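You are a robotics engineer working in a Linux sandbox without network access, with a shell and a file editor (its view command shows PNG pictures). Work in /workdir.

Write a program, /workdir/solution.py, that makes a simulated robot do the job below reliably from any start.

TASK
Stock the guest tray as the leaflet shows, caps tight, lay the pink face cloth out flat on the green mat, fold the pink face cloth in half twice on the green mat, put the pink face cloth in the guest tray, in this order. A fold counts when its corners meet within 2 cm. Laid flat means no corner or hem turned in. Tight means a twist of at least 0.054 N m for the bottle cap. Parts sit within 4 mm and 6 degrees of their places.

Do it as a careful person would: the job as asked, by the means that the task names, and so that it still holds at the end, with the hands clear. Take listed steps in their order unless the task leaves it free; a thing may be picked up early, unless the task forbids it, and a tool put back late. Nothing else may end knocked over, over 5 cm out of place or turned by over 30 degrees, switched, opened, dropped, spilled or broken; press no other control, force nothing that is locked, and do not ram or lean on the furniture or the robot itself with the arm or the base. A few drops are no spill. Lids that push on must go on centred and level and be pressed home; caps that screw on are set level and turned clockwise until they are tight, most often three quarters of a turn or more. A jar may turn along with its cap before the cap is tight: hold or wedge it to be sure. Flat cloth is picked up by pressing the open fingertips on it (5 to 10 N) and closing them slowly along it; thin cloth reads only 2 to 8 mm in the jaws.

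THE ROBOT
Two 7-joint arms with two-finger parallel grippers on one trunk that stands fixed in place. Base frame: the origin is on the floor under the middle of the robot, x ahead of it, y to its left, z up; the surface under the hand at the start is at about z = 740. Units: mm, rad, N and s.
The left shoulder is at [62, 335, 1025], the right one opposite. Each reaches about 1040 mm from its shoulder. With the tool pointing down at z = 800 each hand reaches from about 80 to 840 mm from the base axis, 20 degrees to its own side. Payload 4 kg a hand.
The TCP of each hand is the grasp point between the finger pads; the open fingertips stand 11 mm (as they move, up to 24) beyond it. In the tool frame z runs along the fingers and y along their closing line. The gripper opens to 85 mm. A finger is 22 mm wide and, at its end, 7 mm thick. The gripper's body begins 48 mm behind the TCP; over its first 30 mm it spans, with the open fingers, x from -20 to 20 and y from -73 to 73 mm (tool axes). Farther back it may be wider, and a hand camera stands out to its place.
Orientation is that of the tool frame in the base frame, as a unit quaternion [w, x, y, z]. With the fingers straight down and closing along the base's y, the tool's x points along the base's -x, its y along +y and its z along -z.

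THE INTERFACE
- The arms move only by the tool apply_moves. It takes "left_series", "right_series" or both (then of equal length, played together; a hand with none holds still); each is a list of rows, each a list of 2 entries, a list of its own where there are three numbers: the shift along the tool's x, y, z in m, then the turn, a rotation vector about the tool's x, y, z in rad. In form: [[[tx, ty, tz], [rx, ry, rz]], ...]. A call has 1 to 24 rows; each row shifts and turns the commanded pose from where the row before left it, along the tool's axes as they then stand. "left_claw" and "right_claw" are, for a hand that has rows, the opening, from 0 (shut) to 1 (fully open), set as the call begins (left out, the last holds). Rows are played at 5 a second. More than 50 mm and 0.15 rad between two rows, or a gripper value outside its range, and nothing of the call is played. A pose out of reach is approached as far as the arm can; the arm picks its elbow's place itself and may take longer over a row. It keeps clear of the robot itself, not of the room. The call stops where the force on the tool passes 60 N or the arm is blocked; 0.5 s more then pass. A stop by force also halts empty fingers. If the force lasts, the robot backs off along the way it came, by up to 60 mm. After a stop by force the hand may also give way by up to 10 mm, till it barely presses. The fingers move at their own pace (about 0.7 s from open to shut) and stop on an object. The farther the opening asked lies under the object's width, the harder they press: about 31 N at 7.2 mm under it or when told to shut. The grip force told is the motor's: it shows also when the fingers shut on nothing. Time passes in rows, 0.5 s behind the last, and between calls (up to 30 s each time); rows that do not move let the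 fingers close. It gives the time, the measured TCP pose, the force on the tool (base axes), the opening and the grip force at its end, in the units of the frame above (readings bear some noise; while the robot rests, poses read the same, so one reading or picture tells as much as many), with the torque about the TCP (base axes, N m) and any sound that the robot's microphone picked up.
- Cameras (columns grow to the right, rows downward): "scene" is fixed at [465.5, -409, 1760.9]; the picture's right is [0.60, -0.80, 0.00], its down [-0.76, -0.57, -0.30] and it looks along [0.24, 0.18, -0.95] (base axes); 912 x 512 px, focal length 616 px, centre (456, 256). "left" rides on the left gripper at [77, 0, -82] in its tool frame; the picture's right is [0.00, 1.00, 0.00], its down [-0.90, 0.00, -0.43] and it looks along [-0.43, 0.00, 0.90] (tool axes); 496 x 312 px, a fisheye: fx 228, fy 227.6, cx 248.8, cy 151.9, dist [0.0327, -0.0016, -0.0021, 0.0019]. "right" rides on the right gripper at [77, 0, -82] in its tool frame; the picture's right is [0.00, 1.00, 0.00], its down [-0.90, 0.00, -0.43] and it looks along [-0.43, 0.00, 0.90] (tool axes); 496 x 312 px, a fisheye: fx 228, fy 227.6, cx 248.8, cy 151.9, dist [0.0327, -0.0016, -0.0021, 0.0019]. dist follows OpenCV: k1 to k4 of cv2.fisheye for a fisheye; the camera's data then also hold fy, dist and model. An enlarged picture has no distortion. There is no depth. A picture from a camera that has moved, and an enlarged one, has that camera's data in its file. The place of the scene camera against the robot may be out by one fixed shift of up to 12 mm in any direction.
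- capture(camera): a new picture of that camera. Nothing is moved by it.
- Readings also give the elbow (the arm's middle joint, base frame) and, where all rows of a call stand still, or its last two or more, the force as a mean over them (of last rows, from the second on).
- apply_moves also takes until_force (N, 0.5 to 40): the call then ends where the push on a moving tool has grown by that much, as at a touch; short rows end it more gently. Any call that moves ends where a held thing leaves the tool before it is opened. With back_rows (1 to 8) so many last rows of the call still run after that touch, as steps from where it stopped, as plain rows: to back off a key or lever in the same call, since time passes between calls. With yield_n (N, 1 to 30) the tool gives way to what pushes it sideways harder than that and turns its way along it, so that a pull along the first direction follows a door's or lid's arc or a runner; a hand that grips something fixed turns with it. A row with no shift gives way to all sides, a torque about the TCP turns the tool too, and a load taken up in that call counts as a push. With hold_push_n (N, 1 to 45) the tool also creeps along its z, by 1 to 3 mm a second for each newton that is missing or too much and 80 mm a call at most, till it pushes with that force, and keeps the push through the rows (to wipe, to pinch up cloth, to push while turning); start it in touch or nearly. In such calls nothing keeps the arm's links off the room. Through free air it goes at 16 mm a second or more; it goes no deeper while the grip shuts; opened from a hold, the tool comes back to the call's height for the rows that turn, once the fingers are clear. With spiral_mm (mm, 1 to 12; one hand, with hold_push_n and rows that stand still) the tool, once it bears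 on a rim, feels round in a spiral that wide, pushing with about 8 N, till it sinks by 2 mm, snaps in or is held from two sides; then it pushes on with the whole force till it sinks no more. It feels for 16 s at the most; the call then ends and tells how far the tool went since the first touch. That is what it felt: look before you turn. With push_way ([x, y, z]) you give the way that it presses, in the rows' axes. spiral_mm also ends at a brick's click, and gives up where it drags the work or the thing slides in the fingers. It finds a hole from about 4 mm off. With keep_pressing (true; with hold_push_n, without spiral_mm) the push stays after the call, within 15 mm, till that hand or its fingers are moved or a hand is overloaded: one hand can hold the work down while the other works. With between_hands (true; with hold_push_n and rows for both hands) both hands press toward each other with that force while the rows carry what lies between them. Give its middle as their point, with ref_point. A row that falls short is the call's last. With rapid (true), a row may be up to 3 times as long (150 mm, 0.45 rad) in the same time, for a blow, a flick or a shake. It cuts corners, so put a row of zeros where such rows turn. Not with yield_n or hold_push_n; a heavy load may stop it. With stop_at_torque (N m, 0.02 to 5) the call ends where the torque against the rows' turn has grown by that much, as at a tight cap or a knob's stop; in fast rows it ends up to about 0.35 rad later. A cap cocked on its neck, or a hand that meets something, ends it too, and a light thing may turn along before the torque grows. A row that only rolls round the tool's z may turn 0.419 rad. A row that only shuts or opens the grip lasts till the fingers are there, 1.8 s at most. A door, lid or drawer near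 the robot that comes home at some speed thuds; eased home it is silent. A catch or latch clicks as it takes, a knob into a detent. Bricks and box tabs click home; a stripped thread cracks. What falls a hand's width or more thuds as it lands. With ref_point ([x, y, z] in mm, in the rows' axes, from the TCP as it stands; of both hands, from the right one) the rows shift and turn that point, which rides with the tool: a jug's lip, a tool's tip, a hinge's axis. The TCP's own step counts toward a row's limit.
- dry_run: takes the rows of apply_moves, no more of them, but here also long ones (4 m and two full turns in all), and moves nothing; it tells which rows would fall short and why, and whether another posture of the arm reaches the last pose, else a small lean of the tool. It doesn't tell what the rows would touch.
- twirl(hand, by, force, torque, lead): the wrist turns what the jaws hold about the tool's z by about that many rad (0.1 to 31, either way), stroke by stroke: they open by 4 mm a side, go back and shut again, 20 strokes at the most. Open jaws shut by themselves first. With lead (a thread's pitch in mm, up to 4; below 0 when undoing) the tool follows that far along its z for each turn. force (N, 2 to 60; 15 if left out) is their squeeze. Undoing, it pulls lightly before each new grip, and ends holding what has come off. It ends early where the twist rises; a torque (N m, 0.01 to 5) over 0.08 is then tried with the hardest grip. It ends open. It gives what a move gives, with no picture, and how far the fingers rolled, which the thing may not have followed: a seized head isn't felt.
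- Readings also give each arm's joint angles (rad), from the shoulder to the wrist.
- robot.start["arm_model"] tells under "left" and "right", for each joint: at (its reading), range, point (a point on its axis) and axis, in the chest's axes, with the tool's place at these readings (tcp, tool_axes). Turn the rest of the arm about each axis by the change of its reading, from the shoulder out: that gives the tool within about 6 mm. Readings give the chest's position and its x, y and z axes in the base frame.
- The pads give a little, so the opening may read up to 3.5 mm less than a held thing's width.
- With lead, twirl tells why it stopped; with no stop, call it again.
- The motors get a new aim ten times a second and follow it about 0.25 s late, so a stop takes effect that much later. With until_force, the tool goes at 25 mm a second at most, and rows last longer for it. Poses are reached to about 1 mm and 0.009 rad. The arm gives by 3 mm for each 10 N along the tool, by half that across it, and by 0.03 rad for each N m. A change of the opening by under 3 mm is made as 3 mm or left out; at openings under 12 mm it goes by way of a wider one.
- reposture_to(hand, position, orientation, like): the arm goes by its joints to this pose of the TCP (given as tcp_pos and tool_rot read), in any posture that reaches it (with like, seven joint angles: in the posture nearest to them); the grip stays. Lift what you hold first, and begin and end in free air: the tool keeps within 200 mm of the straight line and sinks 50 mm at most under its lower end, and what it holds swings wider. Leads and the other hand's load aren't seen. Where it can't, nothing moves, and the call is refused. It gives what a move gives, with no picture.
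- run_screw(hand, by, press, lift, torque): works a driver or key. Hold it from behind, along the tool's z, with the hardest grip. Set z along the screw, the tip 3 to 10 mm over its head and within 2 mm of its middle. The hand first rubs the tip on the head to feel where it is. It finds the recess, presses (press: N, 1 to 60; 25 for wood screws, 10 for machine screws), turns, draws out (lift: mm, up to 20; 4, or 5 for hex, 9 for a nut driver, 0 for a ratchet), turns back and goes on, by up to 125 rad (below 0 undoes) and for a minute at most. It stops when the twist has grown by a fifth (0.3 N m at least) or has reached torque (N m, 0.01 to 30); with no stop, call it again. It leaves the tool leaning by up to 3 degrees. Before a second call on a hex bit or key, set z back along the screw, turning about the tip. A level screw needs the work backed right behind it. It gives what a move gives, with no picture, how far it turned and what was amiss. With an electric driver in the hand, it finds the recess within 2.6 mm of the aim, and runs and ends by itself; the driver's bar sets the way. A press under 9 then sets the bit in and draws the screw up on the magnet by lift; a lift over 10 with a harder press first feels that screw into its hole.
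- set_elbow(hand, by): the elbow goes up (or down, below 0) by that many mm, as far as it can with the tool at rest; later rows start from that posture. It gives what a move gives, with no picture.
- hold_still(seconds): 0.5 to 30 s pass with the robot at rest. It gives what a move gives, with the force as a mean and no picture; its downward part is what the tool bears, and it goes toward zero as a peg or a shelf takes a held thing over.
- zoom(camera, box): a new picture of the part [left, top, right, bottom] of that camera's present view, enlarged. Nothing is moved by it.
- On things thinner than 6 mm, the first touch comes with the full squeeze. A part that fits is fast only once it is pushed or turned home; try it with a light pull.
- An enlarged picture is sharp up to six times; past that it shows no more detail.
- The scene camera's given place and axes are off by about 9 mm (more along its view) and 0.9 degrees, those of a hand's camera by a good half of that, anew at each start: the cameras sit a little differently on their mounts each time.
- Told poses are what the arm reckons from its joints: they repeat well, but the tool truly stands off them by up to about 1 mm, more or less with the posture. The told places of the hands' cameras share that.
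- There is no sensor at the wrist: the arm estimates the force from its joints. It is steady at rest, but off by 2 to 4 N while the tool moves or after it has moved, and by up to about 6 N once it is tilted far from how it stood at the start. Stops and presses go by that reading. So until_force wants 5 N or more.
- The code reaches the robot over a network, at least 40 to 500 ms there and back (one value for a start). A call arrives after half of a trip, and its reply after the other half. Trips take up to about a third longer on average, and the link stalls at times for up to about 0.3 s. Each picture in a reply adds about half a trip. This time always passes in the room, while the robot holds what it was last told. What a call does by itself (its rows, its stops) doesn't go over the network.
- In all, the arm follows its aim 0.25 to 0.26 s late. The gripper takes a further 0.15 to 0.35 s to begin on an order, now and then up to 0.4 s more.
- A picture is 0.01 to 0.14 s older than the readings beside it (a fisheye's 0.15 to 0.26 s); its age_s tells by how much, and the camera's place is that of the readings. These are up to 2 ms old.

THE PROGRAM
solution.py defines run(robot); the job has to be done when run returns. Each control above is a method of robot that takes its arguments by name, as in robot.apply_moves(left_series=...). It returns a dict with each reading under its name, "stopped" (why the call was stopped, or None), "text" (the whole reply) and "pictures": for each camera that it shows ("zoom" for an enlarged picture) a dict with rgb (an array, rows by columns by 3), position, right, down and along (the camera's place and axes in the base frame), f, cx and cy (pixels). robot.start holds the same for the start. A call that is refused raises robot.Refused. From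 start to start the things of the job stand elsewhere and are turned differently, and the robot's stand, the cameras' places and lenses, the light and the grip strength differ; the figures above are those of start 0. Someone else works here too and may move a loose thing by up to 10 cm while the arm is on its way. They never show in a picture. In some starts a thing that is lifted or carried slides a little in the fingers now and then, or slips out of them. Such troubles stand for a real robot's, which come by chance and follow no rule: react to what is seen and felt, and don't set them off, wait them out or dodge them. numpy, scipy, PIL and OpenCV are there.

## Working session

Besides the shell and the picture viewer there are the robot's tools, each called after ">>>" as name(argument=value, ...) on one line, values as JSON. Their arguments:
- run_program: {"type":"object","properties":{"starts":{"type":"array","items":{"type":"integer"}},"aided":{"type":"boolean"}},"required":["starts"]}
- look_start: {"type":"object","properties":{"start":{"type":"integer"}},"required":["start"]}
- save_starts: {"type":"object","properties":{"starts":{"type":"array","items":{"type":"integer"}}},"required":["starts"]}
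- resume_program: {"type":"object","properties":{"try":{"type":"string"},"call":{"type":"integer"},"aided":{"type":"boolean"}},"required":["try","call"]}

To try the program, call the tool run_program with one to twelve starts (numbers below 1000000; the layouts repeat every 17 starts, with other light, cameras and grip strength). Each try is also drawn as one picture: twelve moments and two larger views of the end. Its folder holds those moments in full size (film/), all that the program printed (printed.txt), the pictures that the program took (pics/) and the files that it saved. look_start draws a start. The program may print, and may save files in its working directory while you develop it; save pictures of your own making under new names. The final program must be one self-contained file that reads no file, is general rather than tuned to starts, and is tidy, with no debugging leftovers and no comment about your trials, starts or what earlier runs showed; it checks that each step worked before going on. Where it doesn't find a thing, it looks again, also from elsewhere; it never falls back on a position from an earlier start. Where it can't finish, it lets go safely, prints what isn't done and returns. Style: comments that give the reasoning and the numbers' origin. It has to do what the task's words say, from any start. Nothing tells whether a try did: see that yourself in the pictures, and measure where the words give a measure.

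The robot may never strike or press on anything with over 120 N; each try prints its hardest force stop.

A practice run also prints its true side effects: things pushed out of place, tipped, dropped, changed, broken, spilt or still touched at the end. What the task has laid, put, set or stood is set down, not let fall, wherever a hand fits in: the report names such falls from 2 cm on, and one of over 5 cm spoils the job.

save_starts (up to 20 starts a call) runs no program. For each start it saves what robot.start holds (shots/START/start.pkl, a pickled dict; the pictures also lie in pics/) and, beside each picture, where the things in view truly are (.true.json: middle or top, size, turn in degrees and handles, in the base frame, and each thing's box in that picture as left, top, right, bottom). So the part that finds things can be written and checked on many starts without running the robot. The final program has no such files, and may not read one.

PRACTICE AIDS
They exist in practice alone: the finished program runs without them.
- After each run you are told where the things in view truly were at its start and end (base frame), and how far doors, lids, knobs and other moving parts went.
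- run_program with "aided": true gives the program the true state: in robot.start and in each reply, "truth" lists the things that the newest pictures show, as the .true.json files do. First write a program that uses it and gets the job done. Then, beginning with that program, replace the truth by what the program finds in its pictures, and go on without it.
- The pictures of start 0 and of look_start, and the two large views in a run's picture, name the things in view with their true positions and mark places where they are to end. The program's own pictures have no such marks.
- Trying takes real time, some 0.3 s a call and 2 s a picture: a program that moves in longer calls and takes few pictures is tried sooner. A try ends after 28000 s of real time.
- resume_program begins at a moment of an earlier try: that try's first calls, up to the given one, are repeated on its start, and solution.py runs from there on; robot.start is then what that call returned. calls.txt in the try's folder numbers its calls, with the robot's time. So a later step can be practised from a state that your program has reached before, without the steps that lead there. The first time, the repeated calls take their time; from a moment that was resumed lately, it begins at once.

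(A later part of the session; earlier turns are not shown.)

View /tmp/a.png

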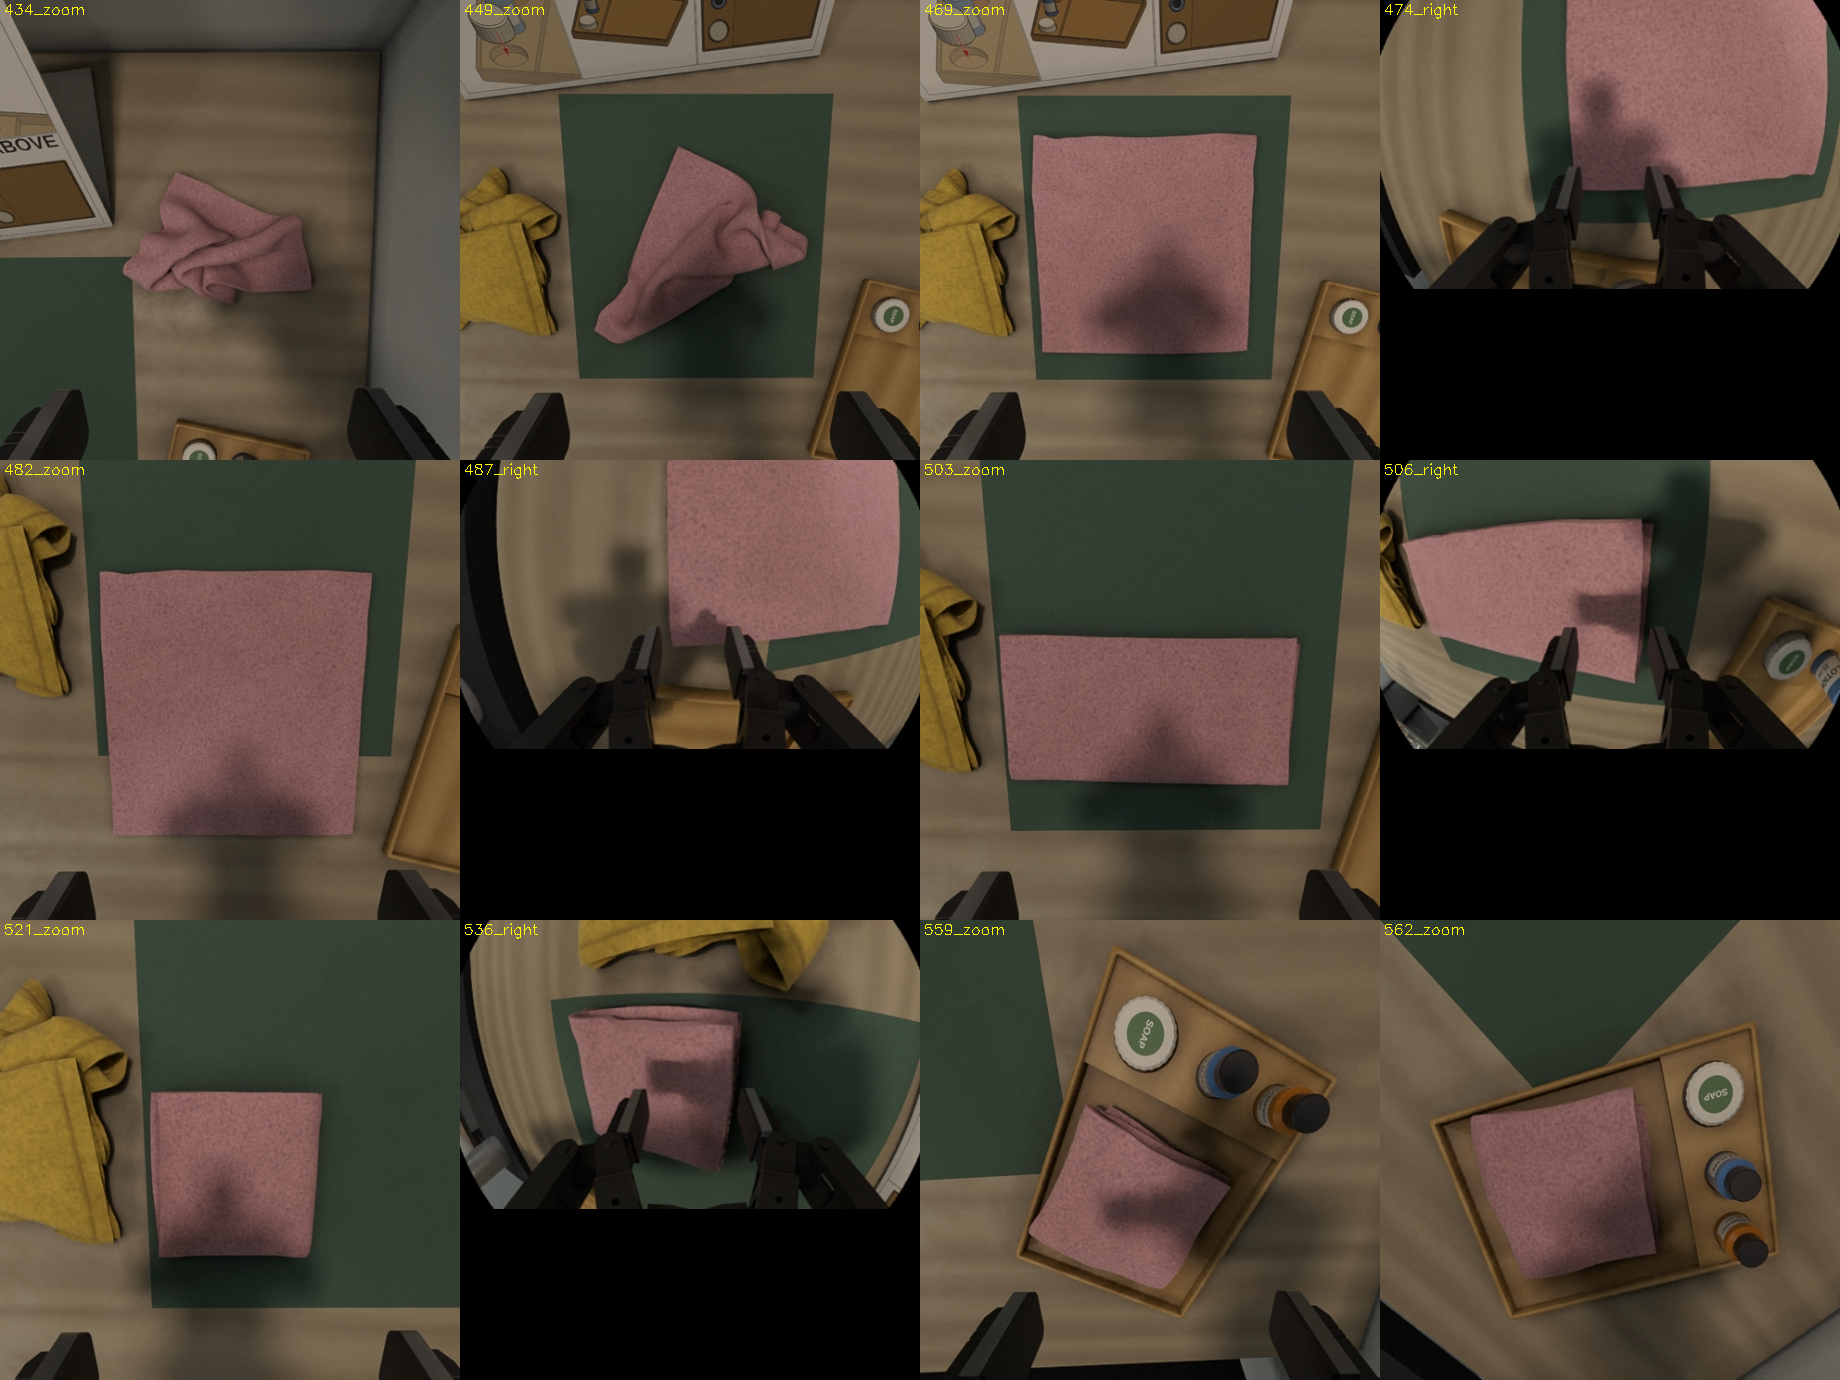

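View /tmp/b.png

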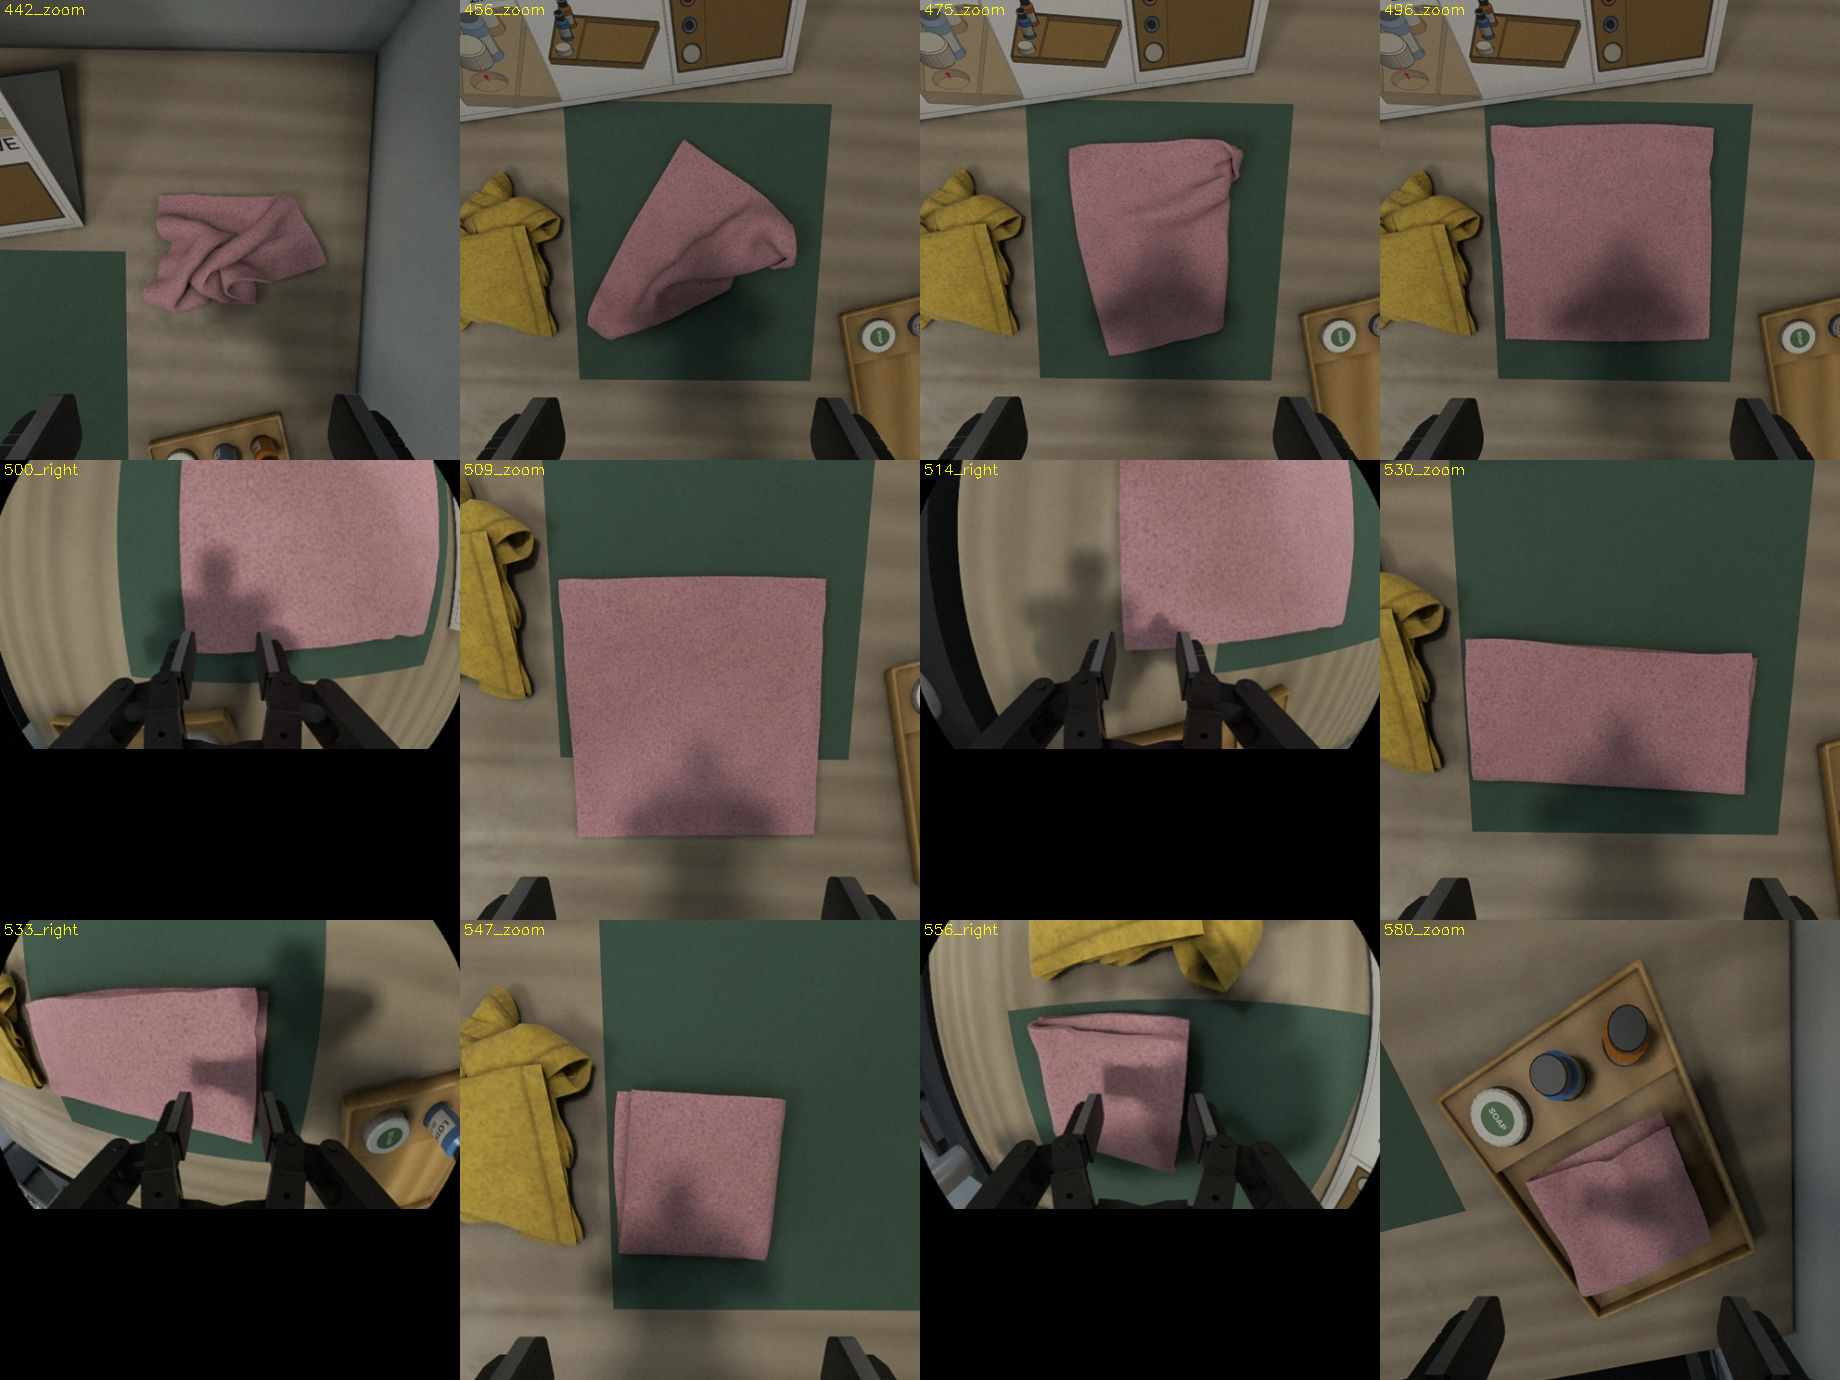

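```bash
cd /workdir; cat dev/e_stow.py; echo ------; cat dev/e_stow2.py; echo -----; cat dev/st.py; for d in $(ls -d runs/04[0-9]_* runs/05[0-7]_*); do n=$(grep -c "^X" $d/log.txt 2>/dev/null); [ "$n" != "0" ] && echo "$d $n $(grep -o '^VAR=.*' $d/solution.py)"; done | tr '\n' ';'
```

```text
def snap(w, tag):
    v = w.eyes.capture('right'); _n[0] += 1
    im = cv2.resize(v.rgb[100:312, 110:390], None, fx=2, fy=2, interpolation=cv2.INTER_CUBIC)
    cv2.putText(im, tag, (3, 20), 0, .6, (255, 255, 255), 1); cv2.imwrite(f'v{_n[0]:03d}_snap.png', im[..., ::-1])
def st(w, tag, lead, c=None):
    c = (spy(w) if c is None else c)[ORDER]; F = np.column_stack([way(lead), way(lead - 90)])
    d = np.linalg.norm(c[:, None, :2] - c[:, :2], axis=2)
    log('X', tag, np.round((c[1:, :2] - c[0, :2]) @ F).astype(int).tolist(), 'z', (c[:, 2] - 740).astype(int).tolist(), 'spread', round(d.max()), 'w', w.arms.width('right'), 'tip', np.round((c[0, :2] - w.arms.aim['right'][:2]) @ F).astype(int).tolist())
def corner(w, shape, W):
    arms, box = w.arms, shape.box(w.ahead())
    out = unit(unit(box[2] - box[3]) + unit(box[2] - box[1]))
    spot = box[2] - (W / 2 - 5) * out
    poses, lack = w.stance({'right': pose(spot, TABLE, heading(out), 8 * out)}, W, swivel=4.0)
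    log('X corner', lack, poses['right'][3:])
    w.travel('right', shifted(poses['right'], z=45), W)
    w.press_on(poses); snap(w, 'press')
    for width in np.linspace(W, 20, 4)[1:]:
        arms.stay(['right'], 2, opening=width, hold_push_n=7)
    snap(w, '20')
    arms.stay(['right'], 2, opening=0, hold_push_n=7); snap(w, 'shut'); st(w, 'shut', 90)
    first = arms.aim['right'].copy()
    goal = w.on_bed(-60, -60)
    go = lambda xy, z: {'right': pose(xy, TABLE + z, first[3], first[4:])}
    w.follow([go(first[:2] - f * out, z) for f, z in ((10, 45), (80, 180), (80, 230))] + [go(goal - 110 * out, 225)])
    arms.stay(['right'], 3); snap(w, 'hang')
    w.follow([go(goal + f * out, z) for f, z in ((-110, 180), (-50, 100), (25, 35), (55, 19))], 100); snap(w, 'laid'); st(w, 'laid', 90)
    w.let_go(['right'], 50.0, 5 * out)
    shape = w.see(goal, 180.0, 360.0, TABLE + 12); st(w, 'free', 90, true_corners()); w.is_neat(shape, 2, w.ahead())
def side(w, shape, W, at, thick=16.0, gap=4, press=7):
    arms, box = w.arms, shape.box(w.ahead())
    along = unit(box[2] - box[3]); inward = -perp(along)
    spot = (box[2] + box[3]) / 2 + at * along
    tilt = np.degrees(np.arcsin(thick / W))
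    poses, lack = w.stance({'right': pose(spot + inward * (W / 2 - gap), TABLE + thick / 2, heading(along), 12 * along + tilt * inward)}, W, swivel=6.0)
    log('X side', lack, poses['right'][3:])
    w.travel('right', shifted(poses['right'], z=45), W)
    w.press_on(poses); snap(w, 'press')
    for i, width in enumerate(np.arange(W - 8, 13, -8)):
        arms.play({'right': [shifted(arms.aim['right'], 4 * inward)] * 2}, width, hold_push_n=press)
        if i == 2: snap(w, 'mid')
    arms.stay(['right'], 2, opening=0, hold_push_n=press); snap(w, 'shut'); st(w, 'shut', 90)
    first = arms.aim['right'].copy()
    goal = w.on_bed(-60, -60); out = -inward
    go = lambda xy, z, k=1: {'right': pose(xy, TABLE + z, first[3], first[4:] - (1 - k) * (first[4:] @ out) * out)}
    w.follow([go(first[:2] - f * out, z) for f, z in ((10, 45), (70, 155), (70, 195))] + [go(goal - 90 * out, 190, 0)])
    arms.stay(['right'], 3); snap(w, 'hang')
    w.follow([go(goal + f * out, z, 0) for f, z in ((-90, 145), (-48, 80), (8, 30), (37, 19))], 100); snap(w, 'laid'); st(w, 'laid', 90)
    w.let_go(['right'], 50.0, 5 * out)
    shape = w.see(goal, 180.0, 360.0, TABLE + 12); st(w, 'free', 90, true_corners()); w.is_neat(shape, 2, w.ahead())
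def run(robot):
    global ORDER
    w, shape = revive(robot)
    c0 = spy(w); ORDER = np.argsort(c0[:, 2]); log('X var', VAR); st(w, 'before', 90, c0)
    w.room.rim_gaps = lambda p, o: np.ones(1)
    globals()[VAR[0]](w, shape, *VAR[1:])
def top(w, tag, goal):
    c = _sc[0]
    d = np.array((*goal, 760), float) - c['position']; z = d @ c['along']
    u = c['cx'] + c['f'] * (d @ c['right']) / z; v = c['cy'] + c['f'] * (d @ c['down']) / z; k = c['f'] * 200 / z
    r = w.arms.robot.zoom(camera='scene', box=[int(max(0, u - k)), int(max(0, v - k * .9)), int(min(912, u + k)), int(min(512, v + k * .9))])
    note_truth(r)
    v = w.eyes.capture('left')
    im = cv2.resize(v.rgb[20:290, 90:410], None, fx=2, fy=2, interpolation=cv2.INTER_CUBIC); _n[0] += 1
    for p in (goal - 123 * way(45), goal - 98 * way(45), goal, goal + 98 * way(45)):
        cv2.circle(im, tuple(((v.pixel([*p, TABLE]) - (90, 20)) * 2).astype(int).tolist()), 4, (255, 255, 0), -1)
    cv2.putText(im, tag, (3, 20), 0, .6, (255, 255, 255), 1); cv2.imwrite(f'v{_n[0]:03d}_snap.png', im[..., ::-1])
def lay(w, shape, path, wide=50.0):
    arms, box = w.arms, shape.box(w.ahead())
    out = unit(unit(box[2] - box[3]) + unit(box[2] - box[1]))
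    poses, lack = w.stance({'right': pose(box[2] - 35 * out, TABLE, heading(out), 10 * out)}, 80.0, swivel=4.0)
    w.travel('right', shifted(poses['right'], z=45), 80.0)
    w.press_on(poses)
    for width in (60, 40, 20): arms.stay(['right'], 2, opening=width, hold_push_n=7)
    arms.stay(['right'], 2, opening=0, hold_push_n=7); st(w, 'shut', 90)
    first = arms.aim['right'].copy()
    goal = w.on_bed(-60, -60)
    go = lambda xy, z: {'right': pose(xy, TABLE + z, first[3], first[4:])}
    w.follow([go(first[:2] - f * out, z) for f, z in ((10, 45), (80, 180), (80, 230))] + [go(goal + path[0][0] * out, 225)])
    side = way(-45)
    arms.go('left', pose(goal - 230 * side, TABLE + 60, -45, 62 * side), opening=85)
    for f, z in path:
        w.follow([go(goal + f * out, z)], 100); top(w, f'{f} {z}', goal)
    w.let_go(['right'], wide, 5 * out); top(w, 'free', goal); st(w, 'free', 90, true_corners())
    arms.go('left', shifted(arms.aim['left'], z=150))
    shape = w.see(goal, 180.0, 360.0, TABLE + 12); w.is_neat(shape, 2, w.ahead()); log('X mid', shape.middle - goal)
------
def side(w, tag, at, half=60):
    if tag[0] in 'wph' or not PICS and tag != 'free': return
    lens = w.eyes.lens('left'); u = lens.pixel(at); k = 228 * half / dist(at, lens.place)
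    box = [int(max(0, u[0] - 1.4 * k)), int(max(0, u[1] - k)), int(min(496, u[0] + 1.4 * k)), int(min(312, u[1] + k))]
    r = w.arms.robot.zoom(camera='left', box=box); note_truth(r)
    im = cv2.resize(r['pictures']['zoom']['rgb'], (448, 320)); _n[0] += 1
    cv2.putText(im, tag, (3, 20), 0, .6, (255, 255, 255), 1); cv2.imwrite(f'v{_n[0]:03d}_snap.png', im[..., ::-1])
    c = true_corners()
    if c.any(): st(w, tag, c)
def st(w, tag, c):
    c = c[ORDER]; F = np.column_stack([way(90), way(0)])
    d = np.linalg.norm(c[:, None, :2] - c[:, :2], axis=2); m = w.arms.measured('right')
    log('X', tag, np.round((c[1:, :2] - c[0, :2]) @ F).astype(int).tolist(), 'z', (c[:, 2] - 740).astype(int).tolist(), 'spread', round(d.max()), 'w', w.arms.width('right'), 'tip', np.round((c[0, :2] - m[:2]) @ F).astype(int).tolist(), round(m[2] - 740))
def grip(w, shape, W=54., aside=10., thick=14., gap=4., press=7, step=8, path=((-75, 145), (-40, 85), (12, 32), (37, 19)), keep=0.0, rel='old', push=4, wide=54, pics=True):
    global PICS; PICS = pics
    arms, box = w.arms, shape.box(w.ahead())
    along = unit(box[2] - box[1]); inward = perp(along); out = -inward
    if pics: arms.go('left', pose(box[2] + (-25, 190), TABLE + 50, -90, 66 * way(-90)), opening=85)
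    spot = (box[1] + box[2]) / 2 + aside * along
    at = np.append(box[2] + 25 * inward - 20 * along, TABLE + 25)
    tilt = np.degrees(np.arcsin(thick / W))
    poses, lack = w.stance({'right': pose(spot + inward * (W / 2 - gap), TABLE + thick / 2, heading(along), tilt * inward)}, W, swivel=6.0)
    log('X side', lack, poses['right'][3:])
    w.travel('right', shifted(poses['right'], z=45), W)
    w.press_on(poses); side(w, 'press', at)
    ws = np.arange(W - step, 13, -step)
    for i, width in enumerate(ws):
        arms.play({'right': [shifted(arms.aim['right'], step / 2 * inward)] * 2}, width, hold_push_n=press)
        if i in (len(ws) // 2, len(ws) - 1): side(w, f'w{width}', at)
    arms.stay(['right'], 2, opening=0, hold_push_n=press); side(w, 'shut', at)
    first = arms.aim['right'].copy()
    goal = shape.middle + (first[:2] - shape.middle) @ along * along
    go = lambda xy, z, k=1: {'right': pose(xy, TABLE + z, first[3], first[4:] - (1 - k) * (first[4:] @ out) * out)}
    w.follow([go(first[:2] - f * out, z) for f, z in ((10, 45), (70, 155), (70, 195))] + [go(goal - 75 * out, 190, keep)])
    arms.stay(['right'], 3); side(w, 'hang', np.append(goal - 75 * out + 50 * along, TABLE + 150), 90)
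    w.follow([go(goal + f * out, z, keep) for f, z in path], 100); arms.stay(['right']); side(w, 'laid', at)
    if rel == 'old':
        arms.stay(['right'], 3, opening=wide); side(w, 'open', at)
        arms.go('right', shifted(arms.aim['right'], 5 * out, 60), 100)
    elif rel == 'rev':
        arms.stay(['right'], 2, hold_push_n=push)
        for width in np.linspace(arms.width('right'), wide, 4)[1:]:
            arms.play({'right': [shifted(arms.aim['right'], (width - arms.width('right')) / 2 * out)] * 2}, width, hold_push_n=push)
        side(w, 'open', at)
        arms.go('right', shifted(arms.aim['right'], 8 * out, 60), 100)
    elif rel == 'away':
        arms.stay(['right'], 3, opening=wide); side(w, 'open', at)
        arms.go('right', [shifted(arms.aim['right'], 25 * out, 22), shifted(arms.aim['right'], 35 * out, 60)], 80)
    arms.stay(['right']); side(w, 'free', at)
    shape = seeit(w, shape.middle, 180.0, 360.0, TABLE + 12); w.is_neat(shape, 2, w.ahead()); log('X mid', shape.middle - goal)
    return shape
def run(robot):
    global ORDER
    w, shape = revive(robot)
    c0 = spy(w); ORDER = np.argsort(c0[:, 2]); log('X var', VAR); st(w, 'before', c0)
    w.room.rim_gaps = lambda p, o: np.ones(1)
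    shape = grip(w, shape, **VAR)
    grip(w, shape, **dict(VAR, pics=False))

def seeit(w, *a):
    w.park = lambda hand: None
    return w.see(*a)
-----
# st.py file... : embeds marks in dev/states.py and prints the calls to resume at
import sys,pickle,base64,os
sts=[pickle.load(open(f,'rb')) for f in sys.argv[1:]]
open('/workdir/dev/states.py','w').write('STATES=%r\n'%base64.b64encode(pickle.dumps(sts)))
for f,s in zip(sys.argv[1:],sts):
    c=[l.split() for l in open(os.path.dirname(f)+'/calls.txt')]
    k=[x for x in c if abs(float(x[1])-s['clock'])<0.06 and x[3] not in('zoom','capture')]
    print(f,k)
runs/040_start231 3 VAR=0;runs/040_start232 2 VAR=0;runs/040_start233 3 VAR=0;runs/040_start234 3 VAR=0;runs/041_start219 3 VAR=0;runs/041_start235 3 VAR=0;runs/041_start236 3 VAR=0;runs/041_start237 3 VAR=0;runs/042_start219 6 VAR=('corner',80);runs/043_start237 6 VAR=('corner',80);runs/044_start238 4 VAR=0;runs/044_start239 4 VAR=0;runs/044_start240 3 VAR=0;runs/045_start219 5 VAR=('lay',((-105,175),(-60,140),(-10,100),(50,45),(75,17)));runs/046_start241 3 ;runs/046_start242 10 ;runs/046_start243 3 ;runs/046_start244 3 ;runs/047_start245 4 VAR=0;runs/047_start246 4 VAR=0;runs/047_start247 4 VAR=0;runs/047_start248 4 VAR=0;runs/048_start249 5 VAR=0;runs/048_start250 5 VAR=0;runs/048_start251 5 VAR=0;runs/048_start252 5 VAR=0;runs/049_start253 5 VAR=0;runs/049_start254 5 VAR=0;runs/049_start255 5 VAR=0;runs/049_start257 5 VAR=0;runs/050_start257 11 VAR={};runs/051_start257 11 VAR=dict(keep=1.0,rel='rev',path=((-75,145),(-40,85),(8,30),(26,12)));runs/052_start257 11 VAR=dict(keep=2.4,rel='away',wide=34,path=((-75,145),(-40,88),(12,40),(40,24)));runs/053_start259 5 VAR=0;runs/053_start260 5 VAR=0;runs/053_start266 5 VAR=0;runs/054_start272 3 ;runs/054_start283 3 ;runs/055_start274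 6 VAR=0;
```

```bash
cd /workdir; for d in runs/057_* runs/054_* runs/05[0-3]_*; do echo $d; grep -E "^X [23]|^stow|stowed" $d/log.txt | cut -c1-150 | tail -6; done 2>/dev/null | head -150
```

```text
runs/057_start290
stow [2, 41, 60] 90.00
 stowed? -4.92 [-7.7, -7.1]
runs/057_start296
stow [59, 6, 0] -90.00
 stowed? -7.92 [3.9, 2.8]
runs/057_start297
stow [13, 26, 68] 90.00
 stowed? -7.20 [1.2, -6.6]
runs/057_start298
stow [3, 26, 65] 90.00
 stowed? -10.80 [0.8, -4.2]
runs/057_start299
stow [62, 5, 1] -90.00
 stowed? -8.03 [2.7, 3.0]
runs/057_start302
stow [67, 1, 7] -90.00
 stowed? -6.66 [3.7, 5.6]
runs/057_start303
stow [4, 60, 44] 90.00
 stowed? -10.99 [-3.8, -4.2]
runs/057_start305
stow [38, 2, 7] 90.00
 stowed? 1.78 [-4.9, -10.2]
runs/054_start272
X 2 [[9, -1], [3, -1], [-2, -5]] z [3, 9, 15, 26] spread 12
stow [68, 1, 7] -90.00
X 3 [[10, 1], [2, 9], [-2, 7]] z [12, 17, 20, 39] spread 13
 stowed? -7.95 [0.4, 6.4]
runs/054_start274
runs/054_start275
runs/054_start283
X 2 [[8, 1], [6, -4], [1, -11]] z [4, 10, 15, 25] spread 14
stow [5, 61, 28, 13] 90.00
X 3 [[17, 0], [14, -1], [17, -3]] z [8, 9, 16, 30] spread 17
 stowed? -10.87 [-5.6, -4.4]
runs/050_start257
runs/051_start257
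runs/052_start257
runs/053_start258
runs/053_start259
stow [3, 0, 6] -90.00
 stowed? -5.60 [3.6, 6.3]
stow [3, 0, 6] -90.00
 stowed? -11.00 [-2.3, 2.8]
runs/053_start260
stow [3, 0, 6] -90.00
 stowed? -10.00 [5.3, 2.1]
stow [3, 0, 6] -90.00
 stowed? -12.07 [-1.9, 0.7]
runs/053_start266
stow [3, 0, 6] -90.00
 stowed? -8.00 [3.5, 6.0]
stow [3, 0, 6] -90.00
 stowed? -10.00 [-0.7, 5.1]
```

```bash
cd /workdir; for d in runs/04[2-9]_* runs/05[0-3]_* runs/055*; do echo "== $d"; grep -E "^X" $d/log.txt | grep -v "X F1" | cut -c1-140 | tail -11; done 2>/dev/null | head -190
```

```text
== runs/042_start219
X var ('corner', 80)
X before [[8, -7], [8, -1], [-2, -1]] z [4, 10, 18, 28] spread 12 w 85.10 tip [82, 115]
X corner 0.00 [48.7, 6.8, 7.7]
X shut [[2, 1], [2, 4], [-2, -4]] z [3, 9, 18, 21] spread 9 w 8.90 tip [7, 6]
X laid [[3, 1], [3, 4], [-2, -4]] z [21, 27, 36, 38] spread 9 w 8.90 tip [4, 6]
X free [[0, 2], [3, 8], [-9, 10]] z [3, 8, 18, 26] spread 13 w 85.10 tip [50, 93]
== runs/043_start237
X var ('corner', 80)
X before [[8, -3], [8, 3], [-3, 3]] z [3, 8, 14, 27] spread 13 w 85.10 tip [81, 130]
X corner 0.02 [43.7, 14.4, 13.8]
X shut [[4, -1], [6, 0], [-5, -8]] z [3, 18, 23, 41] spread 14 w 6.90 tip [2, 6]
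X laid [[4, 0], [6, 1], [-6, -7]] z [18, 33, 38, 56] spread 14 w 6.90 tip [3, 6]
X free [[10, -9], [6, 4], [-6, 3]] z [4, 8, 14, 25] spread 20 w 85.10 tip [45, 98]
== runs/044_start238
X F2 [[4, -2], [15, -2], [-3, 7]] z [3, 9, 15, 27] spread 20
X ST [[-3, 6], [8, 9], [-3, 13]] z [3, 4, 12, 18] spread 13
X ST [[13, -13], [17, -4], [11, 0]] z [3, 4, 14, 21] spread 18
== runs/044_start239
X F2 [[4, 2], [9, 10], [-7, 12]] z [3, 9, 14, 24] spread 16
X ST [[12, -5], [17, 2], [6, 2]] z [3, 8, 14, 21] spread 17
X ST [[10, -1], [6, 17], [-2, 13]] z [3, 9, 6, 16] spread 18
== runs/044_start240
X F2 [[-1, 8], [6, 14], [-7, 11]] z [3, 9, 16, 22] spread 15
X ST [[0, 8], [6, 15], [-8, 15]] z [3, 7, 11, 21] spread 17
== runs/044_start241
== runs/045_start219
X var ('lay', ((-105, 175), (-60, 140), (-10, 100), (50, 45), (75, 17)))
X before [[8, -7], [8, -1], [-2, -1]] z [4, 10, 18, 28] spread 12 w 85.10 tip [82, 115]
X shut [[2, 2], [2, 4], [-3, -4]] z [3, 9, 18, 21] spread 9 w 8.90 tip [7, 6]
X free [[1, 2], [0, 9], [-12, 11]] z [3, 8, 16, 21] spread 16 w 50.50 tip [7, 4]
X mid [1.8, -6.6]
== runs/046_start241
X 2 [[9, -2], [14, -2], [1, -2]] z [3, 9, 14, 26] spread 14
X 3 [[18, 6], [27, 8], [15, 10]] z [12, 21, 28, 34] spread 28
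== runs/046_start242
X 2 [[3, -2], [18, 1], [3, 2]] z [3, 8, 13, 25] spread 18
X 3 [[87, 24], [105, 32], [99, 39]] z [8, 8, 8, 19] spread 110
X -1 [[90, 3], [110, 6], [105, 14]] z [8, 8, 8, 19] spread 110
X 2 [[5, 1], [10, 6], [-5, 5]] z [3, 9, 20, 28] spread 15
X 3 [[5, 4], [26, 8], [9, 22]] z [8, 11, 12, 22] spread 27
X -1 [[6, 3], [27, 2], [14, 19]] z [8, 11, 12, 22] spread 27
X 2 [[3, 3], [13, 5], [-2, 4]] z [3, 9, 14, 23] spread 15
== runs/046_start243
X 2 [[2, -3], [19, -6], [2, 1]] z [4, 10, 15, 24] spread 20
X 3 [[2, 7], [15, 10], [2, 10]] z [8, 17, 21, 29] spread 18
== runs/046_start244
X 2 [[7, -3], [11, -2], [1, -2]] z [4, 9, 14, 26] spread 11
X 3 [[4, 9], [5, 17], [-6, 19]] z [9, 23, 31, 39] spread 20
== runs/047_start245
X F2 [[12, -10], [9, -7], [13, -20]] z [5, 9, 20, 25] spread 24
X ST [[10, -10], [12, -10], [13, -17]] z [4, 7, 15, 23] spread 21
X ST [[11, -7], [16, -9], [17, -17]] z [5, 7, 15, 21] spread 24
== runs/047_start246
X F2 [[11, -11], [9, -5], [8, -7]] z [4, 9, 18, 27] spread 16
X ST [[14, -32], [16, -20], [17, -22]] z [4, 5, 15, 25] spread 35
X ST [[12, -29], [14, -14], [16, -17]] z [4, 4, 10, 21] spread 31
== runs/047_start247
X F2 [[-2, 13], [2, 9], [-12, 14]] z [3, 8, 13, 25] spread 18
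X ST [[6, -5], [14, -14], [1, -8]] z [4, 8, 13, 25] spread 20
X ST [[9, -14], [20, -22], [6, -17]] z [4, 8, 12, 25] spread 30
== runs/047_start248
X F2 [[16, -8], [16, -7], [15, -16]] z [3, 7, 13, 25] spread 22
X ST [[13, -8], [17, -9], [15, -15]] z [3, 5, 10, 21] spread 21
X ST [[13, -6], [16, -8], [14, -11]] z [3, 4, 9, 23] spread 18
== runs/048_start249
X F2 [[8, 2], [25, -3], [11, -7]] z [3, 8, 8, 24] spread 25
X ST [[9, 8], [17, 24], [7, 19]] z [3, 7, 5, 19] spread 29
X ST [[-9, -8], [-17, -24], [-7, -19]] z [3, 7, 5, 19] spread 29
X ST [[10, 3], [13, 21], [-3, 25]] z [3, 7, 9, 17] spread 26
== runs/048_start250
X F2 [[8, -3], [19, 3], [10, 0]] z [3, 7, 11, 23] spread 19
X ST [[21, 13], [20, 33], [14, 35]] z [2, 9, 3, 27] spread 39
X ST [[14, 7], [7, 22], [-5, 40]] z [3, 9, 3, 25] spread 40
X ST [[16, 14], [8, 44], [-6, 50]] z [3, 4, 3, 7] spread 50
== runs/048_start251
X F2 [[9, -5], [19, -8], [6, -3]] z [4, 9, 12, 21] spread 21
X ST [[16, 15], [20, 29], [7, 37]] z [2, 3, 6, 16] spread 38
X ST [[21, 14], [16, 30], [3, 40]] z [2, 5, 10, 24] spread 40
X ST [[31, 23], [26, 38], [13, 50]] z [3, 10, 9, 20] spread 52
== runs/048_start252
X F2 [[12, -5], [12, -6], [10, -9]] z [3, 9, 15, 26] spread 13
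X ST [[20, -5], [13, 17], [8, 28]] z [3, 5, 3, 16] spread 35
X ST [[-20, 5], [-13, -17], [-8, -28]] z [3, 5, 3, 16] spread 35
X ST [[-20, 5], [-13, -17], [-8, -28]] z [3, 5, 3, 16] spread 35
== runs/049_start253
X drawn 105.57 [[-103.0, -4.0], [-106.0, 0.0], [-101.0, -7.0], [-101.0, -1.0]]
X F2 [[9, -3], [8, -5], [6, -11]] z [4, 9, 15, 24] spread 13
X ST [[14, -14], [16, -17], [11, -18]] z [5, 9, 14, 25] spread 23
X ST [[18, -20], [20, -24], [14, -26]] z [5, 6, 11, 23] spread 31
== runs/049_start254
X drawn 136.36 [[-137.0, -3.0], [-136.0, 1.0], [-132.0, -4.0], [-132.0, 0.0]]
X F2 [[12, -1], [13, -4], [7, -15]] z [3, 9, 14, 26] spread 17
X ST [[10, -1], [13, -4], [8, -18]] z [3, 8, 14, 25] spread 20
X ST [[17, -21], [21, -23], [14, -41]] z [5, 8, 13, 25] spread 43
== runs/049_start255
X drawn 144.23 [[-144.0, -2.0], [-145.0, 0.0], [-141.0, -7.0], [-139.0, -1.0]]
X F2 [[3, -1], [5, 0], [-3, -1]] z [4, 11, 18, 25] spread 8
X ST [[5, -8], [9, -11], [-1, -10]] z [5, 11, 16, 25] spread 14
X ST [[9, -12], [14, -16], [3, -16]] z [5, 10, 15, 24] spread 21
== runs/049_start257
X drawn 157.65 [[-152.0, 2.0], [-157.0, 5.0], [-158.0, 1.0], [-158.0, 4.0]]
X F2 [[7, -2], [11, -4], [1, -8]] z [3, 8, 15, 24] spread 12
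X ST [[12, -17], [19, -23], [8, -24]] z [4, 7, 14, 23] spread 30
X ST [[10, -13], [18, -20], [7, -24]] z [9, 15, 20, 31] spread 27
== runs/050_start257
X var {}
X before [[7, -2], [11, -4], [1, -8]] z [3, 8, 15, 24] spread 12 w 85.10 tip [67, 112] 238
X side 0.00 [96.1, -14.9, -1.6]
X press [[8, -2], [11, -5], [-1, -9]] z [3, 8, 16, 26] spread 13 w 56.00 tip [52, 15] 2
X w30.0 [[12, -1], [16, -3], [6, -19]] z [3, 15, 22, 44] spread 20 w 28.10 tip [41, 29] 5
X w14.0 [[13, 0], [18, -2], [10, -21]] z [6, 23, 31, 51] spread 23 w 16.70 tip [37, 27] 8
X shut [[12, 2], [18, -2], [11, -23]] z [8, 24, 34, 53] spread 25 w 14.00 tip [36, 26] 9
X hang [[12, -5], [15, -9], [6, -38]] z [187, 201, 209, 225] spread 38 w 13.10 tip [42, 21] 184
X laid [[12, -3], [15, -7], [8, -37]] z [22, 39, 48, 61] spread 38 w 13.10 tip [40, 22] 19
X open [[4, -6], [8, -7], [0, -15]] z [3, 19, 26, 43] spread 15 w 50.40 tip [53, 30] 18
X free [[9, -12], [12, -11], [1, -10]] z [3, 7, 16, 29] spread 16 w 50.40 tip [53, 27] 79
== runs/051_start257
X var {'keep': 1.0, 'rel': 'rev', 'path': ((-75, 145), (-40, 85), (8, 30), (26, 12))}
X before [[7, -2], [11, -4], [1, -8]] z [3, 8, 15, 24] spread 12 w 85.10 tip [67, 112] 238
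X side 0.00 [96.1, -14.9, -1.6]
X shut [[9, 3], [14, 3], [6, -14]] z [9, 25, 36, 53] spread 19 w 14.40 tip [40, 19] 9
X laid [[9, 1], [13, 2], [2, -21]] z [12, 27, 38, 60] spread 25 w 14.00 tip [43, 17] 13
X open [[8, 1], [12, 2], [2, 0]] z [3, 7, 15, 30] spread 12 w 54.40 tip [50, 8] 4
X free [[9, 2], [13, 4], [3, 3]] z [3, 6, 13, 26] spread 14 w 54.40 tip [48, 0] 63
X mid [-2.7, -11.1]
X side 0.00 [97.9, -14.9, -2.1]
X free [[9, 3], [13, 6], [1, 5]] z [3, 6, 12, 24] spread 14 w 54.00 tip [47, 1] 64
X mid [-2.3, -8.2]
== runs/052_start257
X var {'keep': 2.4, 'rel': 'away', 'wide': 34, 'path': ((-75, 145), (-40, 88), (12, 40), (40, 24))}
X before [[7, -2], [11, -4], [1, -8]] z [3, 8, 15, 24] spread 12 w 85.10 tip [67, 112] 238
X side 0.00 [96.1, -14.9, -1.6]
X shut [[10, 1], [18, 0], [16, -19]] z [9, 26, 34, 51] spread 25 w 14.00 tip [31, 27] 8
X laid [[9, 6], [18, 7], [20, -13]] z [176, 189, 196, 224] spread 24 w 12.40 tip [32, 25] 185
X open [[10, -122], [-6, -142], [-37, -154]] z [3, 44, 35, 11] spread 158 w 34.40 tip [48, 77] 185
X free [[10, -122], [-6, -142], [-37, -154]] z [3, 44, 35, 11] spread 158 w 34.40 tip [47, 73] 190
X mid [-73.0, -1.8]
X side 0.00 [67.0, -13.8, 5.9]
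X free [[-31, -88], [-50, -116], [-65, -127]] z [5, 58, 43, 43] spread 143 w 33.70 tip [98, -14] 83
X mid [0.7, 2.8]
== runs/053_start258
== runs/053_start259
X drawn 135.67 [[-135.0, -3.0], [-136.0, -1.0], [-130.0, -7.0], [-129.0, -1.0]]
X F2 [[8, -2], [4, -3], [-1, -6]] z [4, 10, 19, 26] spread 10
X ST [[8, 0], [4, 3], [-2, 2]] z [3, 8, 17, 28] spread 10
X ST [[8, -1], [2, 10], [-4, 9]] z [3, 8, 16, 24] spread 16
== runs/053_start260
X drawn 128.10 [[-127.0, -2.0], [-128.0, 3.0], [-123.0, -3.0], [-126.0, 2.0]]
X F2 [[11, 12], [-3, 13], [-4, -7]] z [3, 7, 13, 26] spread 24
X ST [[8, 13], [-4, 13], [-6, -3]] z [3, 4, 9, 27] spread 21
X ST [[11, 26], [-2, 32], [-5, 15]] z [3, 3, 8, 22] spread 32
== runs/053_start266
X drawn 152.38 [[-153.0, -4.0], [-152.0, -1.0], [-146.0, -9.0], [-147.0, -2.0]]
X F2 [[6, -1], [3, 0], [-4, -2]] z [3, 9, 15, 26] spread 10
X ST [[10, -3], [7, 4], [-1, 3]] z [3, 7, 14, 26] spread 13
X ST [[9, 0], [4, 7], [-3, 6]] z [3, 8, 15, 24] spread 13
== runs/055_start274
X held [[750.0, -280.0, 743.0], [684.0, -10.0, 744.0], [526.0, -37.0, 767.0], [503.0, -289.0, 758.0]] [776.0]
X open30 [[752.0, -279.0, 743.0], [683.0, -10.0, 744.0], [532.0, -43.0, 766.0], [501.0, -293.0, 765.0]] [780.0]
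X up60 [[746.0, -262.0, 743.0], [657.0, 1.0, 744.0], [533.0, -43.0, 825.0], [474.0, -281.0, 746.0]] [837.0]
X open70 [[737.0, -241.0, 743.0], [630.0, 15.0, 744.0], [466.0, -12.0, 758.0], [470.0, -278.0, 746.0]] [770.0]
X up160 [[737.0, -241.0, 743.0], [630.0, 15.0, 744.0], [466.0, -12.0, 758.0], [470.0, -278.0, 746.0]] [770.0]
X parked [[737.0, -241.0, 743.0], [630.0, 15.0, 744.0], [466.0, -12.0, 758.0], [470.0, -278.0, 746.0]] [770.0]
```

```bash
cd /workdir; python3 - <<'EOF'
import glob,cv2,numpy as np
fs=sorted(glob.glob('runs/051_start257/v*_snap.png'))+sorted(glob.glob('runs/050_start257/v*_snap.png'))
print(fs)
ims=[cv2.imread(f) for f in fs]
while len(ims)%4: ims.append(np.zeros_like(ims[0]))
cv2.imwrite('/tmp/a.png',np.vstack([np.hstack(ims[i:i+4]) for i in range(0,len(ims),4)]))
EOF
```

```text
['runs/051_start257/v001_snap.png', 'runs/051_start257/v002_snap.png', 'runs/051_start257/v003_snap.png', 'runs/051_start257/v004_snap.png', 'runs/051_start257/v006_snap.png', 'runs/050_start257/v001_snap.png', 'runs/050_start257/v002_snap.png', 'runs/050_start257/v003_snap.png', 'runs/050_start257/v004_snap.png', 'runs/050_start257/v005_snap.png', 'runs/050_start257/v006_snap.png', 'runs/050_start257/v007_snap.png', 'runs/050_start257/v008_snap.png']
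```

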